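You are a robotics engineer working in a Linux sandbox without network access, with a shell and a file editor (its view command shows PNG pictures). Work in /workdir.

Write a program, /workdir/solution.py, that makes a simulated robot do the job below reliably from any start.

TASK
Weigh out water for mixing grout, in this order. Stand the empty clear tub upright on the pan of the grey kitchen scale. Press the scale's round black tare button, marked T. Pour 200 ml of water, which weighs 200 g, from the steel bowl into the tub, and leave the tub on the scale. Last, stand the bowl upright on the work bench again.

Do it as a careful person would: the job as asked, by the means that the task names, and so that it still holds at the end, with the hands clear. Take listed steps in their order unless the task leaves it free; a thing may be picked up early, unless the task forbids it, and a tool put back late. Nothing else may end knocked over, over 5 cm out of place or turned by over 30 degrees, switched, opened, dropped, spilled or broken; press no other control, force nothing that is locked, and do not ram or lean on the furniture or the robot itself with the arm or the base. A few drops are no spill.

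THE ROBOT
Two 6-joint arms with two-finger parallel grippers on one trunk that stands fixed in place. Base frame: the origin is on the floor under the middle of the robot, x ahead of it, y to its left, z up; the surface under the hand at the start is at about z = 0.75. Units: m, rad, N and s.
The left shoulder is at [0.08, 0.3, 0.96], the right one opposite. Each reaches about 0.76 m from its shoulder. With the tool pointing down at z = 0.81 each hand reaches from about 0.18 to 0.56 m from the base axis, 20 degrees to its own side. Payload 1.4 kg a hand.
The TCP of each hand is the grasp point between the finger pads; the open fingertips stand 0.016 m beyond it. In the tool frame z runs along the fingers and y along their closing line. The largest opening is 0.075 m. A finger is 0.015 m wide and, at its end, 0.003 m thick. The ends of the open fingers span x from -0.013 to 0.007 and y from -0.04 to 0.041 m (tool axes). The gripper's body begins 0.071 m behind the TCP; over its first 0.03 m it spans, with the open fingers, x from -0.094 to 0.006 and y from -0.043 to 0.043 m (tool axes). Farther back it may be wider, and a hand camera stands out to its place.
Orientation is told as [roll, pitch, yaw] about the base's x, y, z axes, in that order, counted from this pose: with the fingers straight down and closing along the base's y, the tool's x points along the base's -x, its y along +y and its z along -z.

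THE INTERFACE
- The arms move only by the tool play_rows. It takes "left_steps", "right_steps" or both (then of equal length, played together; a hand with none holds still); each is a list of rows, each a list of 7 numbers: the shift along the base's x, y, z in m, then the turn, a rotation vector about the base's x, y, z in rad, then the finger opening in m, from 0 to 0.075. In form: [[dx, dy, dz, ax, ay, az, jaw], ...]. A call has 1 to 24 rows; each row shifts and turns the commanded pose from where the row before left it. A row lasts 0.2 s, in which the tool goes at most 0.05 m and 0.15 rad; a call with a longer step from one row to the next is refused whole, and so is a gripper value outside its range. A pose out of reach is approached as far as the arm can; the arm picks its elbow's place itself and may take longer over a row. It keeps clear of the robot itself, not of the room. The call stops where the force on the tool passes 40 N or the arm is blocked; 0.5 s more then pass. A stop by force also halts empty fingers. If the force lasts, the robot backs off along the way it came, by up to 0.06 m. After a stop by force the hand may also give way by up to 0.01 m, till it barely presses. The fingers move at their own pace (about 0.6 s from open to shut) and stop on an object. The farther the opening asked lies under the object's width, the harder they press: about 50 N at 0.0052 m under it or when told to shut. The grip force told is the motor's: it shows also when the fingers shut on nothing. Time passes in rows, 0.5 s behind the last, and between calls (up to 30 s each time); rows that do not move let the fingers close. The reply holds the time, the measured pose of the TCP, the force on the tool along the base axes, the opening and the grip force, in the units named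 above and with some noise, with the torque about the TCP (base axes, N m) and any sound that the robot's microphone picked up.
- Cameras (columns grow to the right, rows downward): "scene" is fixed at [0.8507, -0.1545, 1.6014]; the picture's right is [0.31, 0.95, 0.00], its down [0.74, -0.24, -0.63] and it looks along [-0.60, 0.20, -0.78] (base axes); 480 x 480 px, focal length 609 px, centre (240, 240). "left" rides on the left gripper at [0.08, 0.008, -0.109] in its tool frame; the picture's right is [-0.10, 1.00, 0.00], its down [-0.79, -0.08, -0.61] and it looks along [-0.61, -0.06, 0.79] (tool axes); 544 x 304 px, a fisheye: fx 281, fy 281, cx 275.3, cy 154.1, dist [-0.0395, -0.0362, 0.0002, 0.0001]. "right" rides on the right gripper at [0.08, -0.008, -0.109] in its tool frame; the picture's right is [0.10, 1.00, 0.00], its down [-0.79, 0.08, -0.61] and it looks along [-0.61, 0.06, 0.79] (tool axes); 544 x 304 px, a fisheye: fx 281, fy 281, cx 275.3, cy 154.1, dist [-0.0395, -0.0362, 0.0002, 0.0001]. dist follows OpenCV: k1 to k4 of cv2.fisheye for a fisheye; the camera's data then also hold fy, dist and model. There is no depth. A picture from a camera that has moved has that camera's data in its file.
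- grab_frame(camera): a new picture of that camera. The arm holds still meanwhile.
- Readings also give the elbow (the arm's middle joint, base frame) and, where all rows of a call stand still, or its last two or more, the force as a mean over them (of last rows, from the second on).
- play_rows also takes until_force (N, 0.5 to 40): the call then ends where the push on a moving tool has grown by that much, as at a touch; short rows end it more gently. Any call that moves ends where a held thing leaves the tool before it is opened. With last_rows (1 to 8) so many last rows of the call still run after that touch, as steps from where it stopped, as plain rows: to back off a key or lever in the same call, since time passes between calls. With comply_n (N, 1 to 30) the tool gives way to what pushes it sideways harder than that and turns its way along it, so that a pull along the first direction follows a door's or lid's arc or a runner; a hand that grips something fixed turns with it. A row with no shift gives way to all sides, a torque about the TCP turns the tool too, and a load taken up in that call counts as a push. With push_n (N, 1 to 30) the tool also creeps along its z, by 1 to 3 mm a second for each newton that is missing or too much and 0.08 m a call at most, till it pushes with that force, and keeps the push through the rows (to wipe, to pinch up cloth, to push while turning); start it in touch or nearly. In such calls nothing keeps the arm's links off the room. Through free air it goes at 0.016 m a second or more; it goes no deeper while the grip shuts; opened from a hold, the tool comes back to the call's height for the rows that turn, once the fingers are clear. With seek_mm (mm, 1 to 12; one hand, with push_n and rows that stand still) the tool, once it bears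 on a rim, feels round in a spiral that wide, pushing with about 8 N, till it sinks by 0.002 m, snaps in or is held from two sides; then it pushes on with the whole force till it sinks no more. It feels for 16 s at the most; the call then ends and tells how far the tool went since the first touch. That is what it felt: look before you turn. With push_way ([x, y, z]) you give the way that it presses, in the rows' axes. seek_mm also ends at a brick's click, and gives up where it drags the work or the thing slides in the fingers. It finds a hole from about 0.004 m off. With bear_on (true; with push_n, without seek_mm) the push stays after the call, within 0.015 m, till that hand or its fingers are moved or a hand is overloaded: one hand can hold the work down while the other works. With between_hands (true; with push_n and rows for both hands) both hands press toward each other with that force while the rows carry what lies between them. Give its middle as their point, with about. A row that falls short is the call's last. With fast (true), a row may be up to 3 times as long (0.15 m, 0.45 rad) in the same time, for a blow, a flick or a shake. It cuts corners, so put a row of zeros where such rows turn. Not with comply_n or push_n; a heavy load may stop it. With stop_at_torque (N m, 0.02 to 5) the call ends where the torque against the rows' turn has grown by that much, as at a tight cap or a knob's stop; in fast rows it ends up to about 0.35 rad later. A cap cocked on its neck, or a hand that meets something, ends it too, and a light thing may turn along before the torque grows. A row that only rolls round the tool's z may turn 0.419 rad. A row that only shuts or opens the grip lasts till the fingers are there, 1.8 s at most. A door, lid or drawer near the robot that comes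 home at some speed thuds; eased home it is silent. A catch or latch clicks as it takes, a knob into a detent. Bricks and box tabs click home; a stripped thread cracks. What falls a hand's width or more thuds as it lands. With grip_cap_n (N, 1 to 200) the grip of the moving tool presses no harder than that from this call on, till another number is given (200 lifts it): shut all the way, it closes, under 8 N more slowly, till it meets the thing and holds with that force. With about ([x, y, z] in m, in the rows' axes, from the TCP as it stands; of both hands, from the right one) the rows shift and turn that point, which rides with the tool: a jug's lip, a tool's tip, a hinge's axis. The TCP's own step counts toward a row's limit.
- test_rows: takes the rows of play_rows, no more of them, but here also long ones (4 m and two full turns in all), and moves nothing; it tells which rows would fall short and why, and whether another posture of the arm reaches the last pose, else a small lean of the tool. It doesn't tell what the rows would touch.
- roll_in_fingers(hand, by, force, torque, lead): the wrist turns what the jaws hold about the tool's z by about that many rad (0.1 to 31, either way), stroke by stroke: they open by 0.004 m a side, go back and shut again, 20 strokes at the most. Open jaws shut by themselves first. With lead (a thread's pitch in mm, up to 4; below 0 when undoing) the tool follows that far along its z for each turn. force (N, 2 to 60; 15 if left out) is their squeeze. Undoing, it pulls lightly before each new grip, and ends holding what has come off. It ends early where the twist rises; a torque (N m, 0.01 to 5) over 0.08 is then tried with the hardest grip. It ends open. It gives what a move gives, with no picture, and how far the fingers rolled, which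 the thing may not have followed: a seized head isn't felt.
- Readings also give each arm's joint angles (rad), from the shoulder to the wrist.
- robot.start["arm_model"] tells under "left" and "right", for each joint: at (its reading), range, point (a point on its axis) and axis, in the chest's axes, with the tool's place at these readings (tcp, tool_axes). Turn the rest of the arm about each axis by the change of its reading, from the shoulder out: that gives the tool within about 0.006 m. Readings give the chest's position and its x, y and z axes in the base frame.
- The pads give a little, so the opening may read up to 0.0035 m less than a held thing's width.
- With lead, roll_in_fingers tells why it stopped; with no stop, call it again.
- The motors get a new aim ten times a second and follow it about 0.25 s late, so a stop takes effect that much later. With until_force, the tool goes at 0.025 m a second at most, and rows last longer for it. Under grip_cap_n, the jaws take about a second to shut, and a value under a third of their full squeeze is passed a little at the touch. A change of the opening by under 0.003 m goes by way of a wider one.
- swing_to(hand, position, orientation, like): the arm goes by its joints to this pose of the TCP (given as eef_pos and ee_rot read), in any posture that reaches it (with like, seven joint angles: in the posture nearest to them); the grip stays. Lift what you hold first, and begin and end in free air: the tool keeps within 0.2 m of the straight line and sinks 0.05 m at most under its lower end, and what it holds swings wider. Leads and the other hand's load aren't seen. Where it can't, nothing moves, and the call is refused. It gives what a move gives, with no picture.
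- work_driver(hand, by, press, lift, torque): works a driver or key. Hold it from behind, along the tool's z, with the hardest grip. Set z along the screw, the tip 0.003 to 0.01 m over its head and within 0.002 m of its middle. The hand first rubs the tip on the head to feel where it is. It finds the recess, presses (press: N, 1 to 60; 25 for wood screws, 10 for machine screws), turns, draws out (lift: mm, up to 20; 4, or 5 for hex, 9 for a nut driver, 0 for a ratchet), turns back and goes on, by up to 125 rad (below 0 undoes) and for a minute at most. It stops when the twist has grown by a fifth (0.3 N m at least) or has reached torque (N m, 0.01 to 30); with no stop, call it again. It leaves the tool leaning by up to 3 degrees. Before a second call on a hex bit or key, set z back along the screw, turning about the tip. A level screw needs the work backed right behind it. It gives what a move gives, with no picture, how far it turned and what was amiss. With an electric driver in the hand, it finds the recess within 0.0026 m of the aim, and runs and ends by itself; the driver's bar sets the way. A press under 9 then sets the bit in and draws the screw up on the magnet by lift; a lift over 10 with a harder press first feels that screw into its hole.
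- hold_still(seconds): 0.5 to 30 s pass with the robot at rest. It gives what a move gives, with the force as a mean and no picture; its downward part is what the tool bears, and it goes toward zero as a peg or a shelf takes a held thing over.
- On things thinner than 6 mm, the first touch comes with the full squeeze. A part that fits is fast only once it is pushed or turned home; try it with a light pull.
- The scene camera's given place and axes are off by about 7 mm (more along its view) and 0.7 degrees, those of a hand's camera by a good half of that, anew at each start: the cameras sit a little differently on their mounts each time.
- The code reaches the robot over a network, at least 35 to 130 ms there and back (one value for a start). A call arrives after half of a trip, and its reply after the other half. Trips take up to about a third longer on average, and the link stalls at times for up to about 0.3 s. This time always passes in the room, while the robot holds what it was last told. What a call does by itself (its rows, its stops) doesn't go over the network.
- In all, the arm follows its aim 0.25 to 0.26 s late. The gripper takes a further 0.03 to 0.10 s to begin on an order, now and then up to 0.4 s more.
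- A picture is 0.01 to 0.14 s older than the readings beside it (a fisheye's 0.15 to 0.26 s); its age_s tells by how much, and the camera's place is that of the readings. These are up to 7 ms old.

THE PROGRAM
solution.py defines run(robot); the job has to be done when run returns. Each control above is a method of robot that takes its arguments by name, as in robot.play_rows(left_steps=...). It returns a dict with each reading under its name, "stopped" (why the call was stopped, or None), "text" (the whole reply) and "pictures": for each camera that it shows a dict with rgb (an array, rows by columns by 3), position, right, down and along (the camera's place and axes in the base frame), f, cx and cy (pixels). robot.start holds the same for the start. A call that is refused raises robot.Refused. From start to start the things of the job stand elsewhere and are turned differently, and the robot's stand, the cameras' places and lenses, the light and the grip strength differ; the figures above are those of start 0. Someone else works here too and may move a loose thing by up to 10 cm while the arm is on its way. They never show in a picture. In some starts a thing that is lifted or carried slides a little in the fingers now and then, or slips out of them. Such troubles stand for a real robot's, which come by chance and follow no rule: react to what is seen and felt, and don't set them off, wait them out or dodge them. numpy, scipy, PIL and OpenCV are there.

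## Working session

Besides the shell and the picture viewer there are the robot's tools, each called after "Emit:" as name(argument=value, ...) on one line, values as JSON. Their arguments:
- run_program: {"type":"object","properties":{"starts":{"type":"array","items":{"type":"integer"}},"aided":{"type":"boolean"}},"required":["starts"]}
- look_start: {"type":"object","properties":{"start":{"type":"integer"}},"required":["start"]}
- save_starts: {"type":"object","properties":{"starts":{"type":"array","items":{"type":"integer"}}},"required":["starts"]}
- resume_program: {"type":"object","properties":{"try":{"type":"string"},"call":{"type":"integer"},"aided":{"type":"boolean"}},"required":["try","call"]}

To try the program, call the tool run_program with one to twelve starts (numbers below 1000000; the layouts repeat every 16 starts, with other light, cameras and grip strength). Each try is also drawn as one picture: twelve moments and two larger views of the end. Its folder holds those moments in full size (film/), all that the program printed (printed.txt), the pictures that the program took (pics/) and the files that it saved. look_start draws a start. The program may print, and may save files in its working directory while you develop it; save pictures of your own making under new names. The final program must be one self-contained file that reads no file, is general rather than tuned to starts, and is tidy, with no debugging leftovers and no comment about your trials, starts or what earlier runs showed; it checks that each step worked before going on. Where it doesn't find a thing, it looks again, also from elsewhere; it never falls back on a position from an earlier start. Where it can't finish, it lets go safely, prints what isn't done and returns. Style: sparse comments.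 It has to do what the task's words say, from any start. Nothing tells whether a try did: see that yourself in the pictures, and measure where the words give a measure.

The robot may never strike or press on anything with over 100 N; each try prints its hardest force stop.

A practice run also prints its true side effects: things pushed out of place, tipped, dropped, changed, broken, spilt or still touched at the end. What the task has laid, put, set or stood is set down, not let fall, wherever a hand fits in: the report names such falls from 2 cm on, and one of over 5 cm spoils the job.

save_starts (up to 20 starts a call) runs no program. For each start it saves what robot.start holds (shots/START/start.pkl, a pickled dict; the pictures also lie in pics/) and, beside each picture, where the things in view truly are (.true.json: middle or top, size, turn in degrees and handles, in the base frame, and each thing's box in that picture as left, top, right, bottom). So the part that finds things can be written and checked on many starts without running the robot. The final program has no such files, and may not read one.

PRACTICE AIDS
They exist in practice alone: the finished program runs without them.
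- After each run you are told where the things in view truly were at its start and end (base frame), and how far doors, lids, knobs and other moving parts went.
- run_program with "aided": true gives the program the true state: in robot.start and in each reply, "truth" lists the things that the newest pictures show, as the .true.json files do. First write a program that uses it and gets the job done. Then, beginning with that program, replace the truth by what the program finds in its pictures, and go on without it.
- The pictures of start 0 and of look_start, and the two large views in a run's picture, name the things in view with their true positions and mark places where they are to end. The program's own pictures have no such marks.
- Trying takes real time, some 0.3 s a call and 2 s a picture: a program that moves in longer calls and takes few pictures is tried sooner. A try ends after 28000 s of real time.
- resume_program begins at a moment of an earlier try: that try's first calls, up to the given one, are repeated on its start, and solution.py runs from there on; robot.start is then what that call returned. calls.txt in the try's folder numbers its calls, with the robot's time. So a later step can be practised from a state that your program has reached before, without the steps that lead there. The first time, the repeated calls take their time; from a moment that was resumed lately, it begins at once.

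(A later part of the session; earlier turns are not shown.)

```bash
cd /workdir/dev; cat job.py
```

```text
import numpy as np
from rig import *
from see import *
from digits import *

TARGET = 200
SURE_SCALE, SURE_TUB, SURE_BOWL = 70, 55, 55
ANY_TURN = np.arange(0, np.pi, np.pi / 20)
TUB_SLIP = (0.02, 0.008, 0.012, 0.08, 0.2, 0.07)
BOWL_SLIP = (0.01, 0.006, 0.006, 0.1, 0.15, 0.06)

# Tool poses, told from the scale or its button.
RIGHT_WATCH = shift(-0.13, -0.21, 0.28) @ spin(z=0.3) @ spin(y=-0.35) @ DOWN
LEFT_WATCH = shift(-0.09, 0.21, 0.22) @ DOWN
READING_POSES = (shift(-0.1, 0.17, 0.13) @ DOWN, shift(-0.09, 0.18, 0.22) @ DOWN,
                 shift(-0.03, 0.22, 0.13) @ DOWN, shift(-0.15, 0.12, 0.17) @ spin(y=-0.2) @ DOWN)
PRESS = spin(y=-0.48) @ spin(z=2.1) @ DOWN @ shift(z=-0.016)


class Stuck(Exception):
    """The job can't go on."""


class Upset(Exception):
    """Something has moved or slipped; the job can go on after a fresh look."""


def up(z):
    return shift(z=z)


def standing(pose, z):
    return shift(pose[0, 3], pose[1, 3], z) @ spin(z=heading(pose))


def note(*words):
    pass


class Job:
    def __init__(self, robot):
        self.rig = Rig(robot)
        self.scale = None
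        self.scene_error = None
        self.tub = shift(0.4, 0.25, BENCH)
        self.bowl = shift(0.4, -0.3, BENCH)
        self.tared = False
        self.water = 0

    # Looking

    def view(self, camera):
        if camera != "scene":
            return View(self.rig.picture(camera), self.rig.pose(camera))
        view = View(self.rig.picture(camera))
        if self.scene_error is not None:
            view.square(self.scene_error, self.scale)
        return view

    def sight_scale(self, view, sure=SURE_SCALE):
        if self.scale is None:
            guesses = grid((0.48, 0.0), 0.2, 0.25, np.arange(-0.6, 0.61, 0.1))
        else:
            guesses = grid(self.scale[:2, 3], 0.12, 0.12, heading(self.scale) + np.arange(-0.5, 0.51, 0.1))
        score, pose = view.search(SCALE, guesses, on_bench)[0]
        note("scale", view, score, pose)
        return (score, pose) if score > sure else (0.0, None)

    def look(self, *cameras):
        """New views. The scale is found afresh, and each camera that shows it is squared with its place."""
        views = [self.view(camera) for camera in cameras]
        sights = [(view, *self.sight_scale(view)) for view in views]
        sights = [(view, score - 60, pose) for view, score, pose in sights if pose is not None]
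        if sights:
            turn = spin(z=np.average([heading(pose) for _, _, pose in sights],
                                     weights=[trust * (1 if view.on_hand else 20) for view, trust, _ in sights]))
            spot = np.average([view.level_with(pose, turn)[:2, 3] for view, _, pose in sights], axis=0,
                              weights=[trust * (10 if view.squared else 1) for view, trust, _ in sights])
            fresh = shift(*spot, BENCH) @ turn
            slack = 0.008 if any(view.squared for view, _, _ in sights) else 0.025
            if self.scale is None or max(apart(fresh, self.scale), 0.15 * abs(heading(fresh) - heading(self.scale))) > slack:
                self.scale = fresh
        for view, trust, pose in sights:
            if not view.squared:
                error = self.scale @ np.linalg.inv(pose)
                view.square(error, self.scale)
                if not view.on_hand and trust > 35:
                    self.scene_error = error
        return views

    def floor(self, poses):
        """Height of what things at these poses stand on: the bench or the scale."""
        spots = place(np.linalg.inv(self.scale), poses[..., :3, 3])
        return BENCH + SCALE_TOP * ((np.abs(spots[..., 0]) < 0.11) & (np.abs(spots[..., 1]) < 0.085))

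    def find(self, shape, views, around, reach=0.13):
        """Where the views best agree that the thing stands; None if they are not sure of any place."""
        sure, turns = (SURE_TUB, ANY_TURN) if shape is TUB else (SURE_BOWL, [0.0])
        noise, guesses = 0.6 * sure, grid(around[:2, 3], reach, reach, turns)
        fits = [[(max(score - noise, 0), view.level_with(pose, spin(z=heading(pose))), view.squared)
                 for score, pose in view.search(shape, guesses, self.floor, 4)] for view in views]
        groups = [[near[0] for others in fits if (near := [f for f in others if apart(f[1], pose) < 0.03])]
                  for own in fits for _, pose, _ in own]
        group = max(groups, key=lambda group: sum(trust for trust, _, _ in group))
        note("find", views, [[round(f[0] + noise) for f in own] for own in fits], [(g[0] + noise, *g[1:]) for g in group])
        if noise + sum(trust for trust, _, _ in group) < sure:
            return None
        best = max(group, key=lambda found: found[0])[1].copy()
        best[:2, 3] = np.average([pose[:2, 3] for _, pose, _ in group], axis=0,
                                 weights=[trust ** 2 * (1 if squared else 0.2) for trust, _, squared in group])
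        return standing(best, self.floor(best))

    def survey(self, shape, around):
        """Looks for a thing from one place after another."""
        for left, right in (((0.3, 0.43), (0.32, -0.25)), ((0.3, 0.12), (0.27, -0.45)),
                            ((0.4, 0.3), (0.36, -0.1)), ((0.24, 0.33), (0.26, -0.33))):
            self.rise()
            self.rig.move(left=[shift(*left, 0.98) @ DOWN],
                          right=[shift(*right, 1.03) @ spin(z=0.3) @ spin(y=-0.35) @ DOWN], rest=1)
            views = self.look("scene", "left", "right")
            if self.scale is not None and (pose := self.find(shape, views, around, 0.22)) is not None:
                return pose
        raise Stuck("the %s can't be found" % ("scale" if self.scale is None else "tub" if shape is TUB else "bowl"))

    def rise(self):
        """Takes both empty hands straight up, clear of everything; their next move shuts the fingers."""
        rig = self.rig
        rig.sag = {hand: np.zeros(6) for hand in HANDS}
        low = {hand: [up(0.95 - aim[2, 3]) @ aim] for hand, aim in rig.aim.items() if aim[2, 3] < 0.94}
        if low:
            rig.move(**low, speed=0.02)
        rig.jaw = dict.fromkeys(HANDS, 0.0)

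    def watch(self):
        """Both hands stand back, and all three cameras look at the scale."""
        self.rise()
        self.rig.move(left=[self.scale @ LEFT_WATCH], right=[self.scale @ RIGHT_WATCH], rest=1)
        return self.look("scene", "left", "right")

    def grams(self, views):
        readings = [read_display(view, self.scale) for view in views]
        note("grams", views, readings)
        likeness, grams = max(readings)
        return grams if likeness > LEGIBLE else self.face_display()[1]

    def face_display(self):
        """Takes the left camera to where it reads the display well: the scale's pose as seen, and the grams."""
        for legible in (LEGIBLE + 0.05, LEGIBLE):
            for pose in READING_POSES:
                self.rig.move(left=[self.scale @ pose], rest=1)
                view = self.view("left")
                _, seen = self.sight_scale(view)
                if seen is not None:
                    likeness, grams = read_display(view, seen)
                    note("display", view, likeness, grams)
                    if likeness > legible:
                        return seen, grams
        raise Stuck("the display can't be read")

    def regard(self, hand, shape, hold, *cameras):
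        """The hold (the tool's pose told from the thing), measured anew if the cameras can."""
        if self.rig.gap(hand) < 0.004:
            raise Upset("the %s slipped out of the fingers" % ("tub" if shape is TUB else "bowl"))
        views = [view for view in self.look(*cameras) if view.squared]
        give, sure = (TUB_SLIP, SURE_TUB) if shape is TUB else (BOWL_SLIP, SURE_BOWL)
        if views:
            tool = self.rig.pose(hand)
            score, pose = fit_held(shape, views, tool @ np.linalg.inv(hold), tool, give)
            note("held", views, score, pose, tool @ np.linalg.inv(hold))
            if score > sure:
                return np.linalg.inv(pose) @ tool
        return hold

    # The tub

    def tub_on_pan(self, views):
        tub = self.find(TUB, views, self.tub)
        self.tub = tub if tub is not None else self.survey(TUB, self.tub)
        return apart(self.tub, self.scale @ PAN) < 0.018

    def stand_tub(self):
        if self.scale is None:
            self.tub = self.survey(TUB, self.tub)
        elif self.tub_on_pan(self.watch()):
            return
        self.tared = False
        self.carry_tub()
        views = self.watch()
        if not self.tub_on_pan(views):
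            raise Upset("the tub doesn't stand on the pan")

    def tub_grip(self):
        """A hold on the wall that faces left, and the tub's pose on the pan with that wall to the left."""
        astray = np.abs((heading(self.tub) + np.arange(4) * np.pi / 2 - 1.4 + np.pi) % (2 * np.pi) - np.pi)
        for side in np.argsort(astray)[:2]:
            for pitch in (-0.4, -0.15):
                turn = spin(z=(side - 1) * np.pi / 2)
                wall = turn @ shift(0, TUB_HALF[side % 2] - 0.012, TUB_HEIGHT - 0.035)
                hold = wall @ spin(x=-0.15) @ spin(y=pitch) @ DOWN
                if self.rig.reaches("left", [up(0.11) @ self.tub @ hold, self.tub @ hold]):
                    return hold, PAN @ turn.T
        raise Stuck("the tub is out of reach")

    def reach_tub(self):
        """Puts the open fingers astride a wall, after a last look from just above it."""
        rig = self.rig
        for _ in range(4):
            hold, _ = self.tub_grip()
            rig.jaw["left"] = 0.075
            rig.move(left=[up(0.11) @ self.tub @ hold, up(0.08) @ self.tub @ hold],
                     right=[self.scale @ RIGHT_WATCH], rest=1)
            before, tub = self.tub, self.find(TUB, self.look("scene", "right"), self.tub)
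            self.tub = tub if tub is not None else self.survey(TUB, self.tub)
            turned = (heading(self.tub) - heading(before) + np.pi / 4) % (np.pi / 2) - np.pi / 4
            if tub is not None and apart(tub, before) < 0.015 and abs(turned) < 0.15:
                hold, on_pan = self.tub_grip()
                rig.move(left=[up(0.07) @ self.tub @ hold, self.tub @ hold], speed=0.012, rest=1)
                return hold, on_pan
            rig.move(left=[up(0.02) @ rig.aim["left"]])
        raise Upset("the tub doesn't stay where it was seen")

    def carry_tub(self):
        rig = self.rig
        hold, on_pan = self.reach_tub()
        rig.grip("left", 0.0)
        try:
            lifted = standing(self.tub, BENCH + 0.065)
            rig.move(left=[lifted @ hold], speed=0.012, rest=1)
            rig.trim("left", lifted @ hold, speed=0.012, rest=1)
            hold = self.regard("left", TUB, hold, "scene", "right")
            rig.move(left=[lifted @ hold, up(0.045) @ self.scale @ on_pan @ hold], speed=0.018, rest=1)
            self.tub = self.scale @ on_pan
            hold = self.regard("left", TUB, hold, "scene", "right")
            self.tub = self.scale @ on_pan
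            rig.move(left=[up(0.035) @ self.tub @ hold], speed=0.012, rest=1)
            rig.trim("left", up(0.035) @ self.tub @ hold, speed=0.012)
            rig.sag["left"][2] = 0.0
            rig.move(left=[up(-0.008) @ self.tub @ hold], speed=0.005, rest=1)
        finally:
            rig.grip("left", 0.06)

    # The tare button

    def tare(self):
        rig = self.rig
        button = self.scale @ BUTTON
        way_in = [button @ shift(-0.02, -0.04, 0.19) @ spin(y=-0.3) @ spin(z=1.2) @ DOWN,
                  button @ shift(-0.02, 0.03, 0.13) @ PRESS, button @ shift(-0.01, 0.04, 0.06) @ PRESS]
        rig.move(right=way_in, rest=1)
        for aside in ((0, 0), (-0.006, 0), (0, -0.006), (0, 0.006)):
            view = self.view("right")
            _, seen = self.sight_scale(view, 55)
            if seen is None or apart(seen, self.scale) > 0.04:
                break
            button[:3, 3] = (view.level_with(seen, self.scale) @ BUTTON)[:3, 3]
            clicked = self.press(button @ shift(*aside))
            rig.move(right=[up(0.02) @ button @ PRESS, way_in[-1]], speed=0.015, rest=1)
            if clicked:
                break
        rig.sag["right"] = np.zeros(6)
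        rig.move(right=way_in[1::-1])
        views = self.watch()
        self.tared = abs(self.grams(views)) <= 1
        if not self.tared:
            raise Upset("the scale isn't tared")
        return views

    def press(self, button):
        rig = self.rig
        above = up(0.018) @ button @ PRESS
        rig.move(right=[up(0.012) @ above, above], speed=0.012, rest=1)
        rig.sag["right"][:3] += (above - rig.pose("right"))[:3, 3]
        rig.move(right=[up(-0.006) @ above], speed=0.006)
        for depth in (0.002, 0.005, 0.008, 0.012, 0.016):
            rig.move(right=[up(-depth) @ button @ PRESS], speed=0.005)
            if "click" in rig.state["text"]:
                return True
        return False

    # The bowl

    def bowl_grip(self):
        """The bowl's pose, turned so that it is gripped on its right, and the hold there."""
        for turn, pitch in ((0.26, -0.65), (0.6, -0.65), (0.6, -0.4), (0.0, -0.65), (0.9, -0.4)):
            hold = shift(0, -0.087, BOWL_HEIGHT - 0.025) @ spin(x=0.17) @ spin(y=pitch) @ DOWN
            bowl = shift(*self.bowl[:3, 3]) @ spin(z=turn)
            if self.rig.reaches("right", [up(0.12) @ bowl @ hold, up(-0.01) @ bowl @ hold]):
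                return bowl, hold
        raise Stuck("the bowl is out of reach")

    def take_bowl(self, views):
        rig = self.rig
        bowl = self.find(BOWL, views, self.bowl, 0.22)
        for _ in range(4):
            self.bowl = bowl if bowl is not None else self.survey(BOWL, self.bowl)
            self.bowl, hold = self.bowl_grip()
            rig.jaw["right"] = 0.065
            looking = self.bowl @ shift(-0.025, -0.087, BOWL_HEIGHT + 0.06) @ spin(x=0.17) @ spin(y=-0.25) @ DOWN
            rig.move(right=[up(0.04) @ looking, looking], rest=1)
            view = self.view("right")
            score, seen = view.search(BOWL, grid(self.bowl[:2, 3], 0.13, 0.13, [0.0]), on_bench)[0]
            note("find", [view], [[round(score)]], [(score, view.level_with(seen, spin(z=heading(seen))), False)])
            bowl = view.level_with(seen, spin(z=heading(seen))) if score > SURE_BOWL else None
            if bowl is not None and apart(bowl, self.bowl) < 0.03:
                self.bowl[:3, 3] = bowl[:3, 3]
                rig.move(right=[up(0.06) @ self.bowl @ hold], speed=0.02)
                rig.move(right=[self.bowl @ hold], speed=0.01, rest=1)
                rig.grip("right", 0.0)
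                if rig.gap("right") > 0.004:
                    return hold
                rig.grip("right", 0.065)
                rig.move(right=[up(0.09) @ self.bowl @ hold], speed=0.02)
        raise Upset("the bowl can't be gripped")

    def bring(self, bowl, hold, speed=0.012):
        """Carries the bowl gently to that pose."""
        rig = self.rig
        rig.move(right=[bowl @ hold], speed=speed, rate=0.03, rest=1)
        if rig.gap("right") < 0.004:
            raise Upset("the bowl slipped out of the fingers")
        rig.trim("right", bowl @ hold, speed=0.006, rate=0.02, rest=1)

    def pouring(self, tilt):
        """The bowl's pose with its lip over the tub; the lip comes down as the bowl tilts."""
        rim = shift(*self.tub[:3, 3]) @ up(TUB_HEIGHT) @ spin(z=heading(self.scale) + 0.26)
        lip = rim @ shift(0, -0.015, max(0.055, 0.135 - 0.12 * tilt))
        return lip @ spin(x=-tilt) @ shift(0, -BOWL_RADIUS, -BOWL_HEIGHT)

    def add_water(self, views):
        rig = self.rig
        hold = self.take_bowl(views)
        home = standing(self.bowl, BENCH)
        try:
            self.bring(up(0.045) @ home, hold, 0.006)
            hold = self.regard("right", BOWL, hold, "scene")
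            self.bring(up(0.18) @ home, hold)
            self.bring(up(0.01) @ self.pouring(0.0), hold)
            tub = self.find(TUB, self.look("left"), self.tub)
            if tub is not None and apart(tub, self.tub) > 0.025:
                raise Upset("the tub has been moved")
            hold = self.regard("right", BOWL, hold, "scene")
            self.bring(self.pouring(0.0), hold)
            self.pour(hold)
        finally:
            if rig.gap("right") > 0.004:
                self.bring(up(0.18) @ home, hold)
                self.bring(up(0.04) @ home, hold)
                hold = self.regard("right", BOWL, hold, "scene")
                self.bring(up(0.025) @ home, hold, 0.006)
                rig.sag["right"] = np.zeros(6)
                rig.move(right=[up(-0.004) @ home @ hold], speed=0.004, rate=0.015, rest=1)
            rig.grip("right", 0.05)

    def pour(self, hold):
        """Tilts the bowl by the display. The last grams follow a pause, as only a reading at rest is true."""
        rig = self.rig
        seen, grams = self.face_display()
        if abs(grams - self.water) > 3:
            raise Upset("the scale's reading has changed")
        tilt = 0.0

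        def tip(to, pace=0.03):
            nonlocal tilt
            way = np.linspace(tilt, to, max(int(np.ceil(abs(to - tilt) / pace)), 1) + 1)[1:]
            rig.move(right=[self.pouring(angle) @ hold for angle in way], speed=0.02)
            tilt = to

        def weigh():
            for _ in range(3):
                view = self.view("left")
                likeness, grams = read_display(view, seen)
                note("weigh", view, likeness, grams, tilt)
                if likeness > LEGIBLE:
                    return grams
            raise Upset("the display can't be read")

        def trickle(goal, first_step, fastest):
            past = [(rig.state["t"] - 1.0, self.water)] * 2
            while tilt < 1.5:
                grams, now = weigh(), rig.state["t"]
                flow = max(grams - past[-2][1], 0) / (now - past[-2][0])
                past.append((now, grams))
                if grams + 0.9 * flow >= goal:
                    return
                wanted = np.clip((goal - grams) / 3, 2.5 if goal == TARGET else 7.0, fastest)
                more = np.clip(0.0008 * wanted + 0.001 * (wanted - flow), -0.03, 0.018)
                tip(tilt + (first_step if grams < self.water + 2 else more))
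            raise Stuck("the bowl holds too little water")

        try:
            tip(0.4)
            rig.trim("right", self.pouring(tilt) @ hold, speed=0.006, rate=0.02)
            for _ in range(6):
                if self.water < TARGET - 40:
                    trickle(TARGET - 4, 0.03, 16.0)
                else:
                    trickle(TARGET, 0.008, 6.0)
                last = tilt
                tip(last - 0.12, 0.06)
                rig.wait(2.0)
                self.water = weigh()
                if self.water >= TARGET - 2:
                    break
                tip(last - 0.015)
        finally:
            tip(0.0)

    def work(self):
        self.stand_tub()
        views = self.watch() if self.tared else self.tare()
        self.water = self.grams(views)
        if self.water < TARGET - 4:
            self.add_water(views)
            views = self.watch()
        print("The scale shows %d g." % self.grams(views))


def run(robot):
    job = Job(robot)
    for _ in range(6):
        try:
            return job.work()
        except Upset as why:
            trouble = why
            note("upset", str(why))
        except Stuck as why:
            trouble = why
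            break
    job.rise()
    print("Not done:", trouble)
```

```bash
cd /workdir/dev; cat rig.py see.py; cat rep.py main.py proxy.py
```

```text
import cv2
import numpy as np
from scipy.spatial.transform import Rotation

HANDS = ("left", "right")
DOWN = np.diag([-1.0, 1.0, -1.0, 1.0])


def shift(x=0.0, y=0.0, z=0.0):
    pose = np.eye(4)
    pose[:3, 3] = x, y, z
    return pose


def spin(x=0.0, y=0.0, z=0.0):
    pose = np.eye(4)
    pose[:3, :3] = Rotation.from_rotvec([x, y, z]).as_matrix()
    return pose


def place(pose, points):
    return np.asarray(points, float) @ pose[:3, :3].T + pose[:3, 3]


def step(a, b):
    """Shift and rotation vector, in base axes, that lead from pose a to pose b."""
    turn = Rotation.from_matrix(b[:3, :3] @ a[:3, :3].T).as_rotvec()
    return np.r_[b[:3, 3] - a[:3, 3], turn]


def stepped(pose, by):
    moved = spin(*by[3:]) @ pose
    moved[:3, 3] = pose[:3, 3] + by[:3]
    return moved


class Rig:
    """Moves the arms to absolute poses and keeps track of what they were told."""

    def __init__(self, robot):
        self.robot = robot
        self.state = robot.start
        self.aim = {hand: self.pose(hand) for hand in HANDS}
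        self.jaw = {hand: 0.075 for hand in HANDS}
        self.sag = {hand: np.zeros(6) for hand in HANDS}

    def pose(self, hand):
        pose = shift(*self.state[hand + "_eef_pos"])
        pose[:3, :3] = Rotation.from_euler("xyz", self.state[hand + "_ee_rot"]).as_matrix()
        return pose @ DOWN

    def gap(self, hand):
        return self.state[hand + "_finger_gap"]

    def picture(self, camera):
        return self.robot.grab_frame(camera=camera)["pictures"][camera]

    def wait(self, seconds):
        self.state = self.robot.hold_still(seconds=seconds)

    def grip(self, hand, opening):
        self.jaw[hand] = opening
        self.state = self.robot.play_rows(**{hand + "_steps": [[0.0] * 6 + [opening]]})

    def rows(self, hand, poses, speed, rate):
        rows, here = [], self.aim[hand]
        for pose in poses:
            pose = stepped(pose, self.sag[hand])
            way = step(here, pose)
            count = max(1, int(np.ceil(max(np.linalg.norm(way[:3]) / speed,
                                           np.linalg.norm(way[3:]) / rate))))
            rows += [[*map(float, way / count), self.jaw[hand]]] * count
            here = pose
        return rows, here

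    def reaches(self, hand, poses):
        rows, _ = self.rows(hand, poses, 9.0, 9.0)
        return "would fall short" not in self.robot.test_rows(**{hand + "_steps": rows})["text"]

    def move(self, left=(), right=(), speed=0.03, rate=0.1, rest=0, **options):
        """Goes through the poses; False if a touch or the arm's reach cut it short."""
        plan = {}
        for hand, poses in zip(HANDS, (left, right)):
            if len(poses):
                plan[hand], self.aim[hand] = self.rows(hand, poses, speed, rate)
        count = max(map(len, plan.values())) + rest
        for hand, rows in plan.items():
            rows += [[0.0] * 6 + [self.jaw[hand]]] * (count - len(rows))
        for first in range(0, count, 24):
            steps = {hand + "_steps": rows[first:first + 24] for hand, rows in plan.items()}
            self.state = self.robot.play_rows(**steps, **options)
            if self.state["stopped"] or "out of reach" in self.state["text"]:
                for hand in plan:
                    self.aim[hand] = self.pose(hand)
                return False
        return True

    def trim(self, hand, pose, **pace):
        """Makes up for how far the soft joints leave the tool from the pose."""
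        self.sag[hand] = self.sag[hand] + step(self.pose(hand), pose)
        return self.move(**{hand: [pose]}, **pace)
import cv2
import numpy as np
from scipy import ndimage
from scipy.spatial.transform import Rotation
from rig import *

BENCH = 0.75
SCALE_TOP = 0.018
DISPLAY = shift(-0.086, 0.0, SCALE_TOP)
BUTTON = shift(-0.086, -0.055, SCALE_TOP + 0.003)
PAN = shift(0.018, 0.0, SCALE_TOP)
TUB_HALF = (0.088, 0.081)
TUB_HEIGHT = 0.116
BOWL_RADIUS = 0.094
BOWL_HEIGHT = 0.09


def corners(half_x, half_y, radius, z, count):
    """Points round the corners of a level rectangle, anticlockwise."""
    angles = (np.arange(count) + 0.5) * 2 * np.pi / count
    out = np.column_stack([np.cos(angles), np.sin(angles)])
    return np.column_stack([np.sign(out) * (half_x - radius, half_y - radius) + radius * out, np.full(count, z)])


def ring(half_x, half_y, radius, z, spacing):
    """Short strokes, evenly spaced along such a rectangle."""
    path = corners(half_x, half_y, radius, z, 128)
    path = np.vstack([path, path[:1]])
    run = np.r_[0, np.cumsum(np.linalg.norm(np.diff(path, axis=0), axis=1))]
    at = np.linspace(0, run[-1], round(run[-1] / spacing), endpoint=False)[:, None] + (0, 0.001)
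    return np.dstack([np.interp(at, run, axis) for axis in path.T])


class Shape:
    """Strokes along a thing's edges. Each weighs three signs: lighter inside, redder inside, any edge."""

    def __init__(self, *parts):
        self.strokes = np.concatenate([strokes for strokes, _ in parts]).astype(np.float32)
        self.weights = np.concatenate([np.tile(w, (len(strokes), 1)) for strokes, w in parts]).astype(np.float32)

    def seen_from(self, eyes):
        return self.strokes, self.weights


class Tub(Shape):
    """A clear tub shows other edges on the side that faces the camera, and its walls' outline."""

    def __init__(self, *parts, foot, top, wall):
        super().__init__(*[(strokes, near) for strokes, near, _ in parts])
        self.behind = Shape(*[(strokes, far) for strokes, _, far in parts]).weights
        self.foot, self.top, self.wall = foot.astype(np.float32), top.astype(np.float32), np.float32(wall)

    def seen_from(self, eyes):
        along = self.strokes[:, 1] - self.strokes[:, 0]
        outward = np.cross(along, np.float32([0, 0, 1])) * 1000 + np.float32([0, 0, -0.1])
        facing = eyes @ outward.T > (outward * self.strokes[:, 0]).sum(1)
        weights = np.where(facing[..., None], self.weights, self.behind)
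        outward = np.cross(np.roll(self.foot, -1, 0) - self.foot, self.top - self.foot)
        facing = (eyes @ outward.T > (outward * self.foot).sum(1)).astype(int)
        change = facing - np.roll(facing, 1, 1)
        at = np.float32(np.linspace(0.05, 0.9, 11)[:, None] + (0, 0.01))[..., None]
        sides = [self.foot[i, None, None] + (self.top - self.foot)[i, None, None] * way
                 for i, way in ((change.argmin(1), at), (change.argmax(1), at[:, ::-1]))]
        walls = np.broadcast_to(facing.any(1)[:, None, None] * self.wall, (len(eyes), 2 * len(at), 3))
        strokes = np.broadcast_to(self.strokes, (len(eyes), *self.strokes.shape))
        return np.concatenate([strokes, *sides], 1), np.concatenate([weights, walls], 1)


SCALE = Shape((ring(0.109, 0.0845, 0.018, SCALE_TOP, 0.01), (0.0, -0.6, 0.5)),
              (place(DISPLAY, ring(0.0115, 0.03, 0.001, 0.0, 0.005)), (0.5, -0.5, 0.0)),
              (place(BUTTON, ring(0.009, 0.009, 0.009, 0.0, 0.003)), (-1.0, 0.0, 0.0)))
BOWL = Shape((ring(*[BOWL_RADIUS] * 3, 0.089, 0.007), (0.15, -0.3, 0.8)),
             (ring(*[0.087] * 3, 0.088, 0.01), (-0.7, 0.0, 0.2)),
             (ring(*[0.04] * 3, 0.016, 0.01), (0.4, 0.0, 0.0)))
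def make_tub(g, w):
    return Tub((ring(g[0], g[1], g[2], g[3], 0.012), w[0], w[1]),
          (ring(g[4], g[5], g[6], g[7], 0.012), w[2], w[3]),
          (ring(g[8], g[9], g[10], g[11], 0.01), w[4], w[5]),
          (ring(g[12], g[13], 0.008, g[14], 0.012), w[6], w[7]),
          foot=corners(g[15], g[16], g[17], 0.005, 24), top=corners(g[18], g[19], g[20], 0.105, 24), wall=w[8])
TG = [0.088, 0.081, 0.03, 0.114, 0.072, 0.065, 0.017, 0.114, 0.065, 0.057, 0.014, 0.003, 0.055, 0.048, 0.003, 0.065, 0.057, 0.014, 0.074, 0.067, 0.018]
TW = [(0.5, -0.4, 0.2), (0.2, -0.4, 0.3), (-0.3, 0.3, 0.1), (-0.6, 0.3, 0.1), (-1.0, -0.2, 0.2), (0, 0, 0), (0.3, 0, 0), (0.2, 0, 0.1), (-0.9, -0.2, 0.2)]
TUB = make_tub(TG, TW)


class View:
    """A picture, with its edges kept as fields that outlines can be laid over."""

    def __init__(self, picture, tool=None):
        self.lens = picture
        self.rgb = picture["rgb"].astype(np.float32)
        self.pose = np.eye(4)
        self.pose[:3] = np.column_stack([picture[k] for k in ("right", "down", "along", "position")])
        self.on_hand = tool is not None
        self.pivot = (tool if self.on_hand else self.pose)[:3, 3]
        self.lean = 0.05 if self.on_hand else 0.008
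        self.squared = False
        self.fields = {}

    def project(self, points):
        """Pixels of points given in the camera's axes."""
        lens = self.lens
        x, y, z = points[..., 0], points[..., 1], points[..., 2]
        if "dist" in lens:
            radius = np.sqrt(x * x + y * y) + 1e-9
            angle = np.minimum(np.arctan2(radius, z), 1.25)
            a2 = angle * angle
            k1, k2, k3, k4 = map(float, lens["dist"])
            gain = angle * (1 + a2 * (k1 + a2 * (k2 + a2 * (k3 + a2 * k4)))) / radius
        else:
            gain = 1 / np.maximum(z, 1e-3)
        return (float(lens["cx"]) + float(lens["f"]) * x * gain,
                float(lens["cy"]) + float(lens.get("fy", lens["f"])) * y * gain)

    def sample(self, image, pose, points):
        u, v = self.project(place(np.linalg.inv(self.pose) @ pose, points).astype(np.float32))
        return cv2.remap(image, u, v, cv2.INTER_CUBIC)

    def clear(self):
        """Where the picture shows the room, not the lens's border or the hand's own fingers."""
        if not self.on_hand:
            return np.ones(self.rgb.shape[:2], bool)
        grey = cv2.GaussianBlur(self.rgb.mean(2), (0, 0), 1.0)
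        dark = grey < 1.45 * np.median(grey[-25:, 200:350])
        dark[:100] = False
        blobs, _ = ndimage.label(ndimage.binary_opening(dark))
        fingers = np.isin(blobs, blobs[-25:, 200:350]) & dark
        return ~ndimage.binary_dilation(fingers | (grey < 6), iterations=3)

    def field(self, blur):
        blur = 0.0 if blur < 0.6 else 1.5 ** round(np.log(blur) / np.log(1.5))
        if not self.fields:
            level, clear = np.log(self.rgb + 12), self.clear()
            slopes = []
            for channel, width in ((level.mean(2), 0.7), (level[..., 0] - level[..., 1], 1.3)):
                dy, dx = np.gradient(cv2.GaussianBlur(channel, (0, 0), width))
                power = dx * dx + dy * dy
                usual = 0.5 * (power + cv2.GaussianBlur(power, (0, 0), 2.0)) + 2 * np.median(power[clear]) + 1e-7
                slopes.append((dx + 1j * dy) * clear / np.sqrt(usual))
            slopes.append(slopes[0] ** 2)
            self.fields[0.0] = np.array([np.dstack([s.real, s.imag]) for s in slopes], np.float32)
        if blur not in self.fields:
            self.fields[blur] = [cv2.GaussianBlur(f, (0, 0), blur) * np.float32(np.hypot(1, 0.5 * blur))
                                 for f in self.fields[0.0]]
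        return self.fields[blur]

    def signs(self, strokes, local, blur):
        ends = strokes.reshape(*strokes.shape[:-3], -1, 3) @ local[:, :3, :3].transpose(0, 2, 1) + local[:, None, :3, 3]
        u, v = self.project(ends)
        inward = (v[:, 1::2] - v[:, ::2]) - 1j * (u[:, 1::2] - u[:, ::2])
        inward /= np.abs(inward) + 1e-9
        u, v = np.ascontiguousarray(u[:, ::2]), np.ascontiguousarray(v[:, ::2])
        pixels = blur * self.lens["f"] / np.linalg.norm(local[:, :3, 3].mean(0))
        found = [cv2.remap(f, u, v, cv2.INTER_LINEAR) for f in self.field(pixels)]
        return np.stack([f[..., 0] * way.real + f[..., 1] * way.imag
                         for f, way in zip(found, (inward, inward, inward * inward))], -1)

    def match(self, shape, poses, blur):
        """How well the shape's edges lie on the picture's, for each of the poses."""
        values = []
        for first in range(0, len(poses), 1000):
            local = (np.linalg.inv(self.pose) @ poses[first:first + 1000]).astype(np.float32)
            strokes, weights = shape.seen_from(-np.einsum("nij,ni->nj", local[:, :3, :3], local[:, :3, 3]))
            values.append((self.signs(strokes, local, blur) * weights).sum((1, 2)))
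        return np.concatenate(values)

    def level_with(self, pose, rotation):
        """Where a thing seen at that pose is, given its true rotation: the rest is the camera's error."""
        error = np.eye(4)
        error[:3, :3] = rotation[:3, :3] @ pose[:3, :3].T
        return shift(*self.pivot) @ error @ shift(*-self.pivot) @ pose

    def square(self, error, landmark):
        """Takes out the camera's error as it showed at the landmark."""
        self.pose, self.pivot = error @ self.pose, landmark[:3, 3]
        self.lean, self.squared = 0.015, True

    def search(self, shape, guesses, floor, count=3):
        """Fits of a standing thing, best first, from the best guesses on a grid: (score, pose as seen)."""

        def oddness(poses):
            up, offset = poses[:, :3, 2], poses[:, :3, 3] - self.pivot
            height = self.pivot[2] + (up * offset).sum(1) - floor(poses)
            return (up[:, :2] ** 2).sum(1) / self.lean ** 2 + (height / (0.01 if self.on_hand and not self.squared else 0.006)) ** 2

        poses = guesses.reshape(-1, 4, 4).copy()
        poses[:, 2, 3] = floor(poses)
        value = self.match(shape, poses, 0.003).reshape(guesses.shape[:3])
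        peaks = np.flatnonzero(value == ndimage.maximum_filter(value, 5))
        lean = min(self.lean, 0.035)
        fits = [fit(shape, [self], guess, guess, (0.007, 0.007, 0.005, lean, lean, 0.07), oddness)
                for guess in poses[peaks[np.argsort(-value.ravel()[peaks])[:count]]]]
        return sorted(fits, key=lambda found: -found[0])


def offsets(steps):
    poses = np.tile(np.eye(4), (len(steps), 1, 1))
    poses[:, :3, :3] = Rotation.from_rotvec(steps[:, 3:]).as_matrix()
    poses[:, :3, 3] = steps[:, :3]
    return poses


def grid(centre, reach_x, reach_y, turns):
    xs, ys = (centre[k] + np.arange(-reach, reach + 0.004, 0.007) for k, reach in enumerate((reach_x, reach_y)))
    steps = np.stack(np.meshgrid(xs, ys, 0, 0, 0, turns, indexing="ij"), -1)
    return offsets(steps.reshape(-1, 6)).reshape(len(xs), len(ys), -1, 4, 4)


def fit(shape, views, guess, frame, spread, oddness, count=200):
    """Shifts and turns the guess in that frame till the shape lies best on the pictures: (score, pose)."""
    random = np.random.default_rng(0)
    inside = np.linalg.inv(frame) @ guess

    def worth(steps, blur):
        poses = frame @ offsets(steps) @ inside
        return sum(view.match(shape, poses, blur) for view in views) - 20 * np.log1p(oddness(poses) / 20), poses

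    mean, scatter = np.zeros(6), np.diag(np.square(spread))
    for blur in np.geomspace(min(0.6 * spread[0], 0.006), 0.0005, 18):
        tries = random.multivariate_normal(mean, scatter, count)
        best = tries[np.argsort(-worth(tries, blur)[0])[:20]]
        scatter = 0.4 * scatter + 0.6 * (best - mean).T @ (best - mean) / len(best)
        mean = best.mean(0)
    scores, poses = worth(mean[None], 0.0)
    return float(scores[0]), poses[0]


def fit_held(shape, views, expected, tool, give):
    """Like fit, for a thing that may have slid or turned in the fingers by about give (tool axes)."""
    back = np.linalg.inv(expected) @ tool

    def oddness(poses):
        slips = np.linalg.inv(tool) @ poses @ back
        return ((np.c_[slips[:, :3, 3], Rotation.from_matrix(slips[:, :3, :3]).as_rotvec()] / give) ** 2).sum(1)

    guesses = [tool @ spin(y=turn) @ np.linalg.inv(back) for turn in (0.0, -0.25, 0.25)]
    return max((fit(shape, views, guess, tool, np.multiply(give, 0.7), oddness, 400) for guess in guesses),
               key=lambda found: found[0])


def heading(pose):
    return np.arctan2(pose[1, 0], pose[0, 0])


def lean(pose):
    return np.arccos(min(pose[2, 2], 1.0))


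def apart(a, b):
    return np.linalg.norm((a - b)[:2, 3])


def on_bench(poses):
    return np.full(len(poses), BENCH)
from data import *
from see import *
import job
def e(p,t,mod=np.pi): 
    d=(p-t)[:3,3]*1000; return '(%d %d %d %d°)'%(*np.round(d),round(np.degrees((heading(p)-heading(t)+mod/2)%mod-mod/2))) if mod else '(%d %d %d)'%tuple(np.round(d))
def report(n,full=False):
    L=tr.load(n); t=0; sc=[]; W=[]; tag=''; prev={}
    for i,x in enumerate(L):
        T=poses(x['truth'])
        if x['call']!='note':
            tag=x['tag']; t=x['r'].get('t',t)
            if x['call'] in('play_rows','hold_still') and tr.extra(x['r']): print('  !',i,t,tag,[l[:150] for l in tr.extra(x['r'])])
            if 'right_finger_gap' in x['r']: st=x['r']
            continue
        w=x['what']; k=x['tag']; short=tag.replace('work.','').replace('.look','').replace('.view','').replace('stand_tub.','').replace('add_water.','')
        if k=='scale': sc.append('%s %d%s'%(w[0][5],w[1],e(w[2],T['scale']) if full and 'scale' in T else ''))
        elif k=='find':
            key=min([k for k in('tub','bowl') if k in T],key=lambda k:apart(T[k],w[2][0][1]))
            print(i,t,short,'| scale',*sc,'|',key,[v[5:] for v in w[0]],[f[:2] for f in w[1]],*['%d%s'%(s,e(p,T[key],np.pi if key=='tub' else 0) if key in T else np.round(p[:2,3],3)) for s,p,_ in w[2]],'at',*( [np.round(T[key][:2,3],3),T[key+'tilt']] if key in T else [])); sc=[]
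        elif k=='held':
            key='bowl' if 'water' in tag else 'tub'; h=up(0.045 if key=='bowl' else 0.058)
            print(i,t,short,'| scale',*sc,'| held',[v[5:] for v in w[0]],round(w[1]),*(['err',e(w[2]@h,T[key]@h,np.pi if key=='tub' else 0),'lean %d true %d'%(np.degrees(lean(w[2])),T[key+'tilt'])] if key in T else []),'vs expected',np.round(step(w[3],w[2])*[1000,1000,1000,57,57,57]).astype(int),'gap',st[('right' if key=='bowl' else 'left')+'_finger_gap']); sc=[]
        elif k=='grams': print(i,t,short,'| scale',*sc,'| grams',[(round(a,2),b) for a,b in w[1]]); sc=[]
        elif k=='display': print(i,t,'display',*sc,round(w[1],2),w[2]); sc=[]
        elif k=='weigh': W.append((t,w[3],w[2],w[1]))
        else: print(i,t,k,w)
    if W: print('pour t %.0f-%.0f, worst likeness %.2f:'%(W[0][0],W[-1][0],min(w[3] for w in W)),*['%d@%.3f'%(w[2],w[1]) if j%3==0 or j>len(W)-4 else w[2] for j,w in enumerate(W)])
    C=[x for x in L if 'wall' in x]; ph={}
    for a,b in zip(C,C[1:]): k=('pour' if '.pour' in b['tag'] else 'rest')+('pic' if b['call']=='grab_frame' else ''); ph[k]=ph.get(k,0)+b['wall']-a['wall']
    print({k:round(v) for k,v in ph.items()},'end',t,'calls',sum(x['call']!='note' for x in L),'pictures',sum(x['call']=='grab_frame' for x in L))
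def up(z): return shift(z=z)
if __name__=='__main__':
    for n in sys.argv[1:]:
        if n[0].isdigit():
            for d in tr.names(n): print('==',d[14:]); report(d,'f' in sys.argv)
"""Development only: runs job.run behind the logging proxy."""
import sys, traceback, numpy as np
import job, see
from proxy import Proxy
def run(robot, body=None):
    P=Proxy(robot)
    def strip(x):
        if isinstance(x,see.View): return 'view:'+x.lens.get('_cam','?')+str(x.lens.get('_i',''))
        if isinstance(x,(list,tuple)): return [strip(y) for y in x]
        return x
    def note(*w): P.log.append(dict(call='note',kw={},tag=w[0],truth=P.log[-1]['truth'],r={},what=strip(w[1:])))
    job.note=note
    try: (body or job.run)(P)
    except Exception: traceback.print_exc()
    finally: P.save()
"""Development only: logs every call and reply to log.pkl."""
import pickle, time
class Proxy:
    def __init__(s,robot):
        s._r=robot; s.start=robot.start; s.Refused=robot.Refused; s.truth={}; s.tag=''; s.log=[]
        s._note('start',{},robot.start)
    def _note(s,name,kw,r):
        for t in r.get('truth',[]) or []: s.truth[t['name']]=t
        keep={k:s.truth[k] for k in s.truth if k.startswith(('reject','water','kitchen','red','mosaic'))}
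        s.log.append(dict(call=name,kw=kw,tag=s.tag,truth=keep,r={k:v for k,v in r.items() if k!='truth'},cpu=time.process_time(),wall=time.time()))
    def __getattr__(s,name):
        def f(**kw):
            import sys
            f=sys._getframe(1); names=[]
            while f is not None:
                if f.f_code.co_filename.endswith('job.py') and f.f_code.co_name not in('run','<listcomp>'): names.append(f.f_code.co_name)
                f=f.f_back
            s.tag='.'.join(names[::-1]) or s.tag
            r=getattr(s._r,name)(**kw)
            for c,p in (r.get('pictures') or {}).items(): p['_cam']=c; p['_i']=len(s.log)
            s._note(name,kw,r); return r
        return f
    def save(s): pickle.dump(s.log,open('log.pkl','wb'))
```

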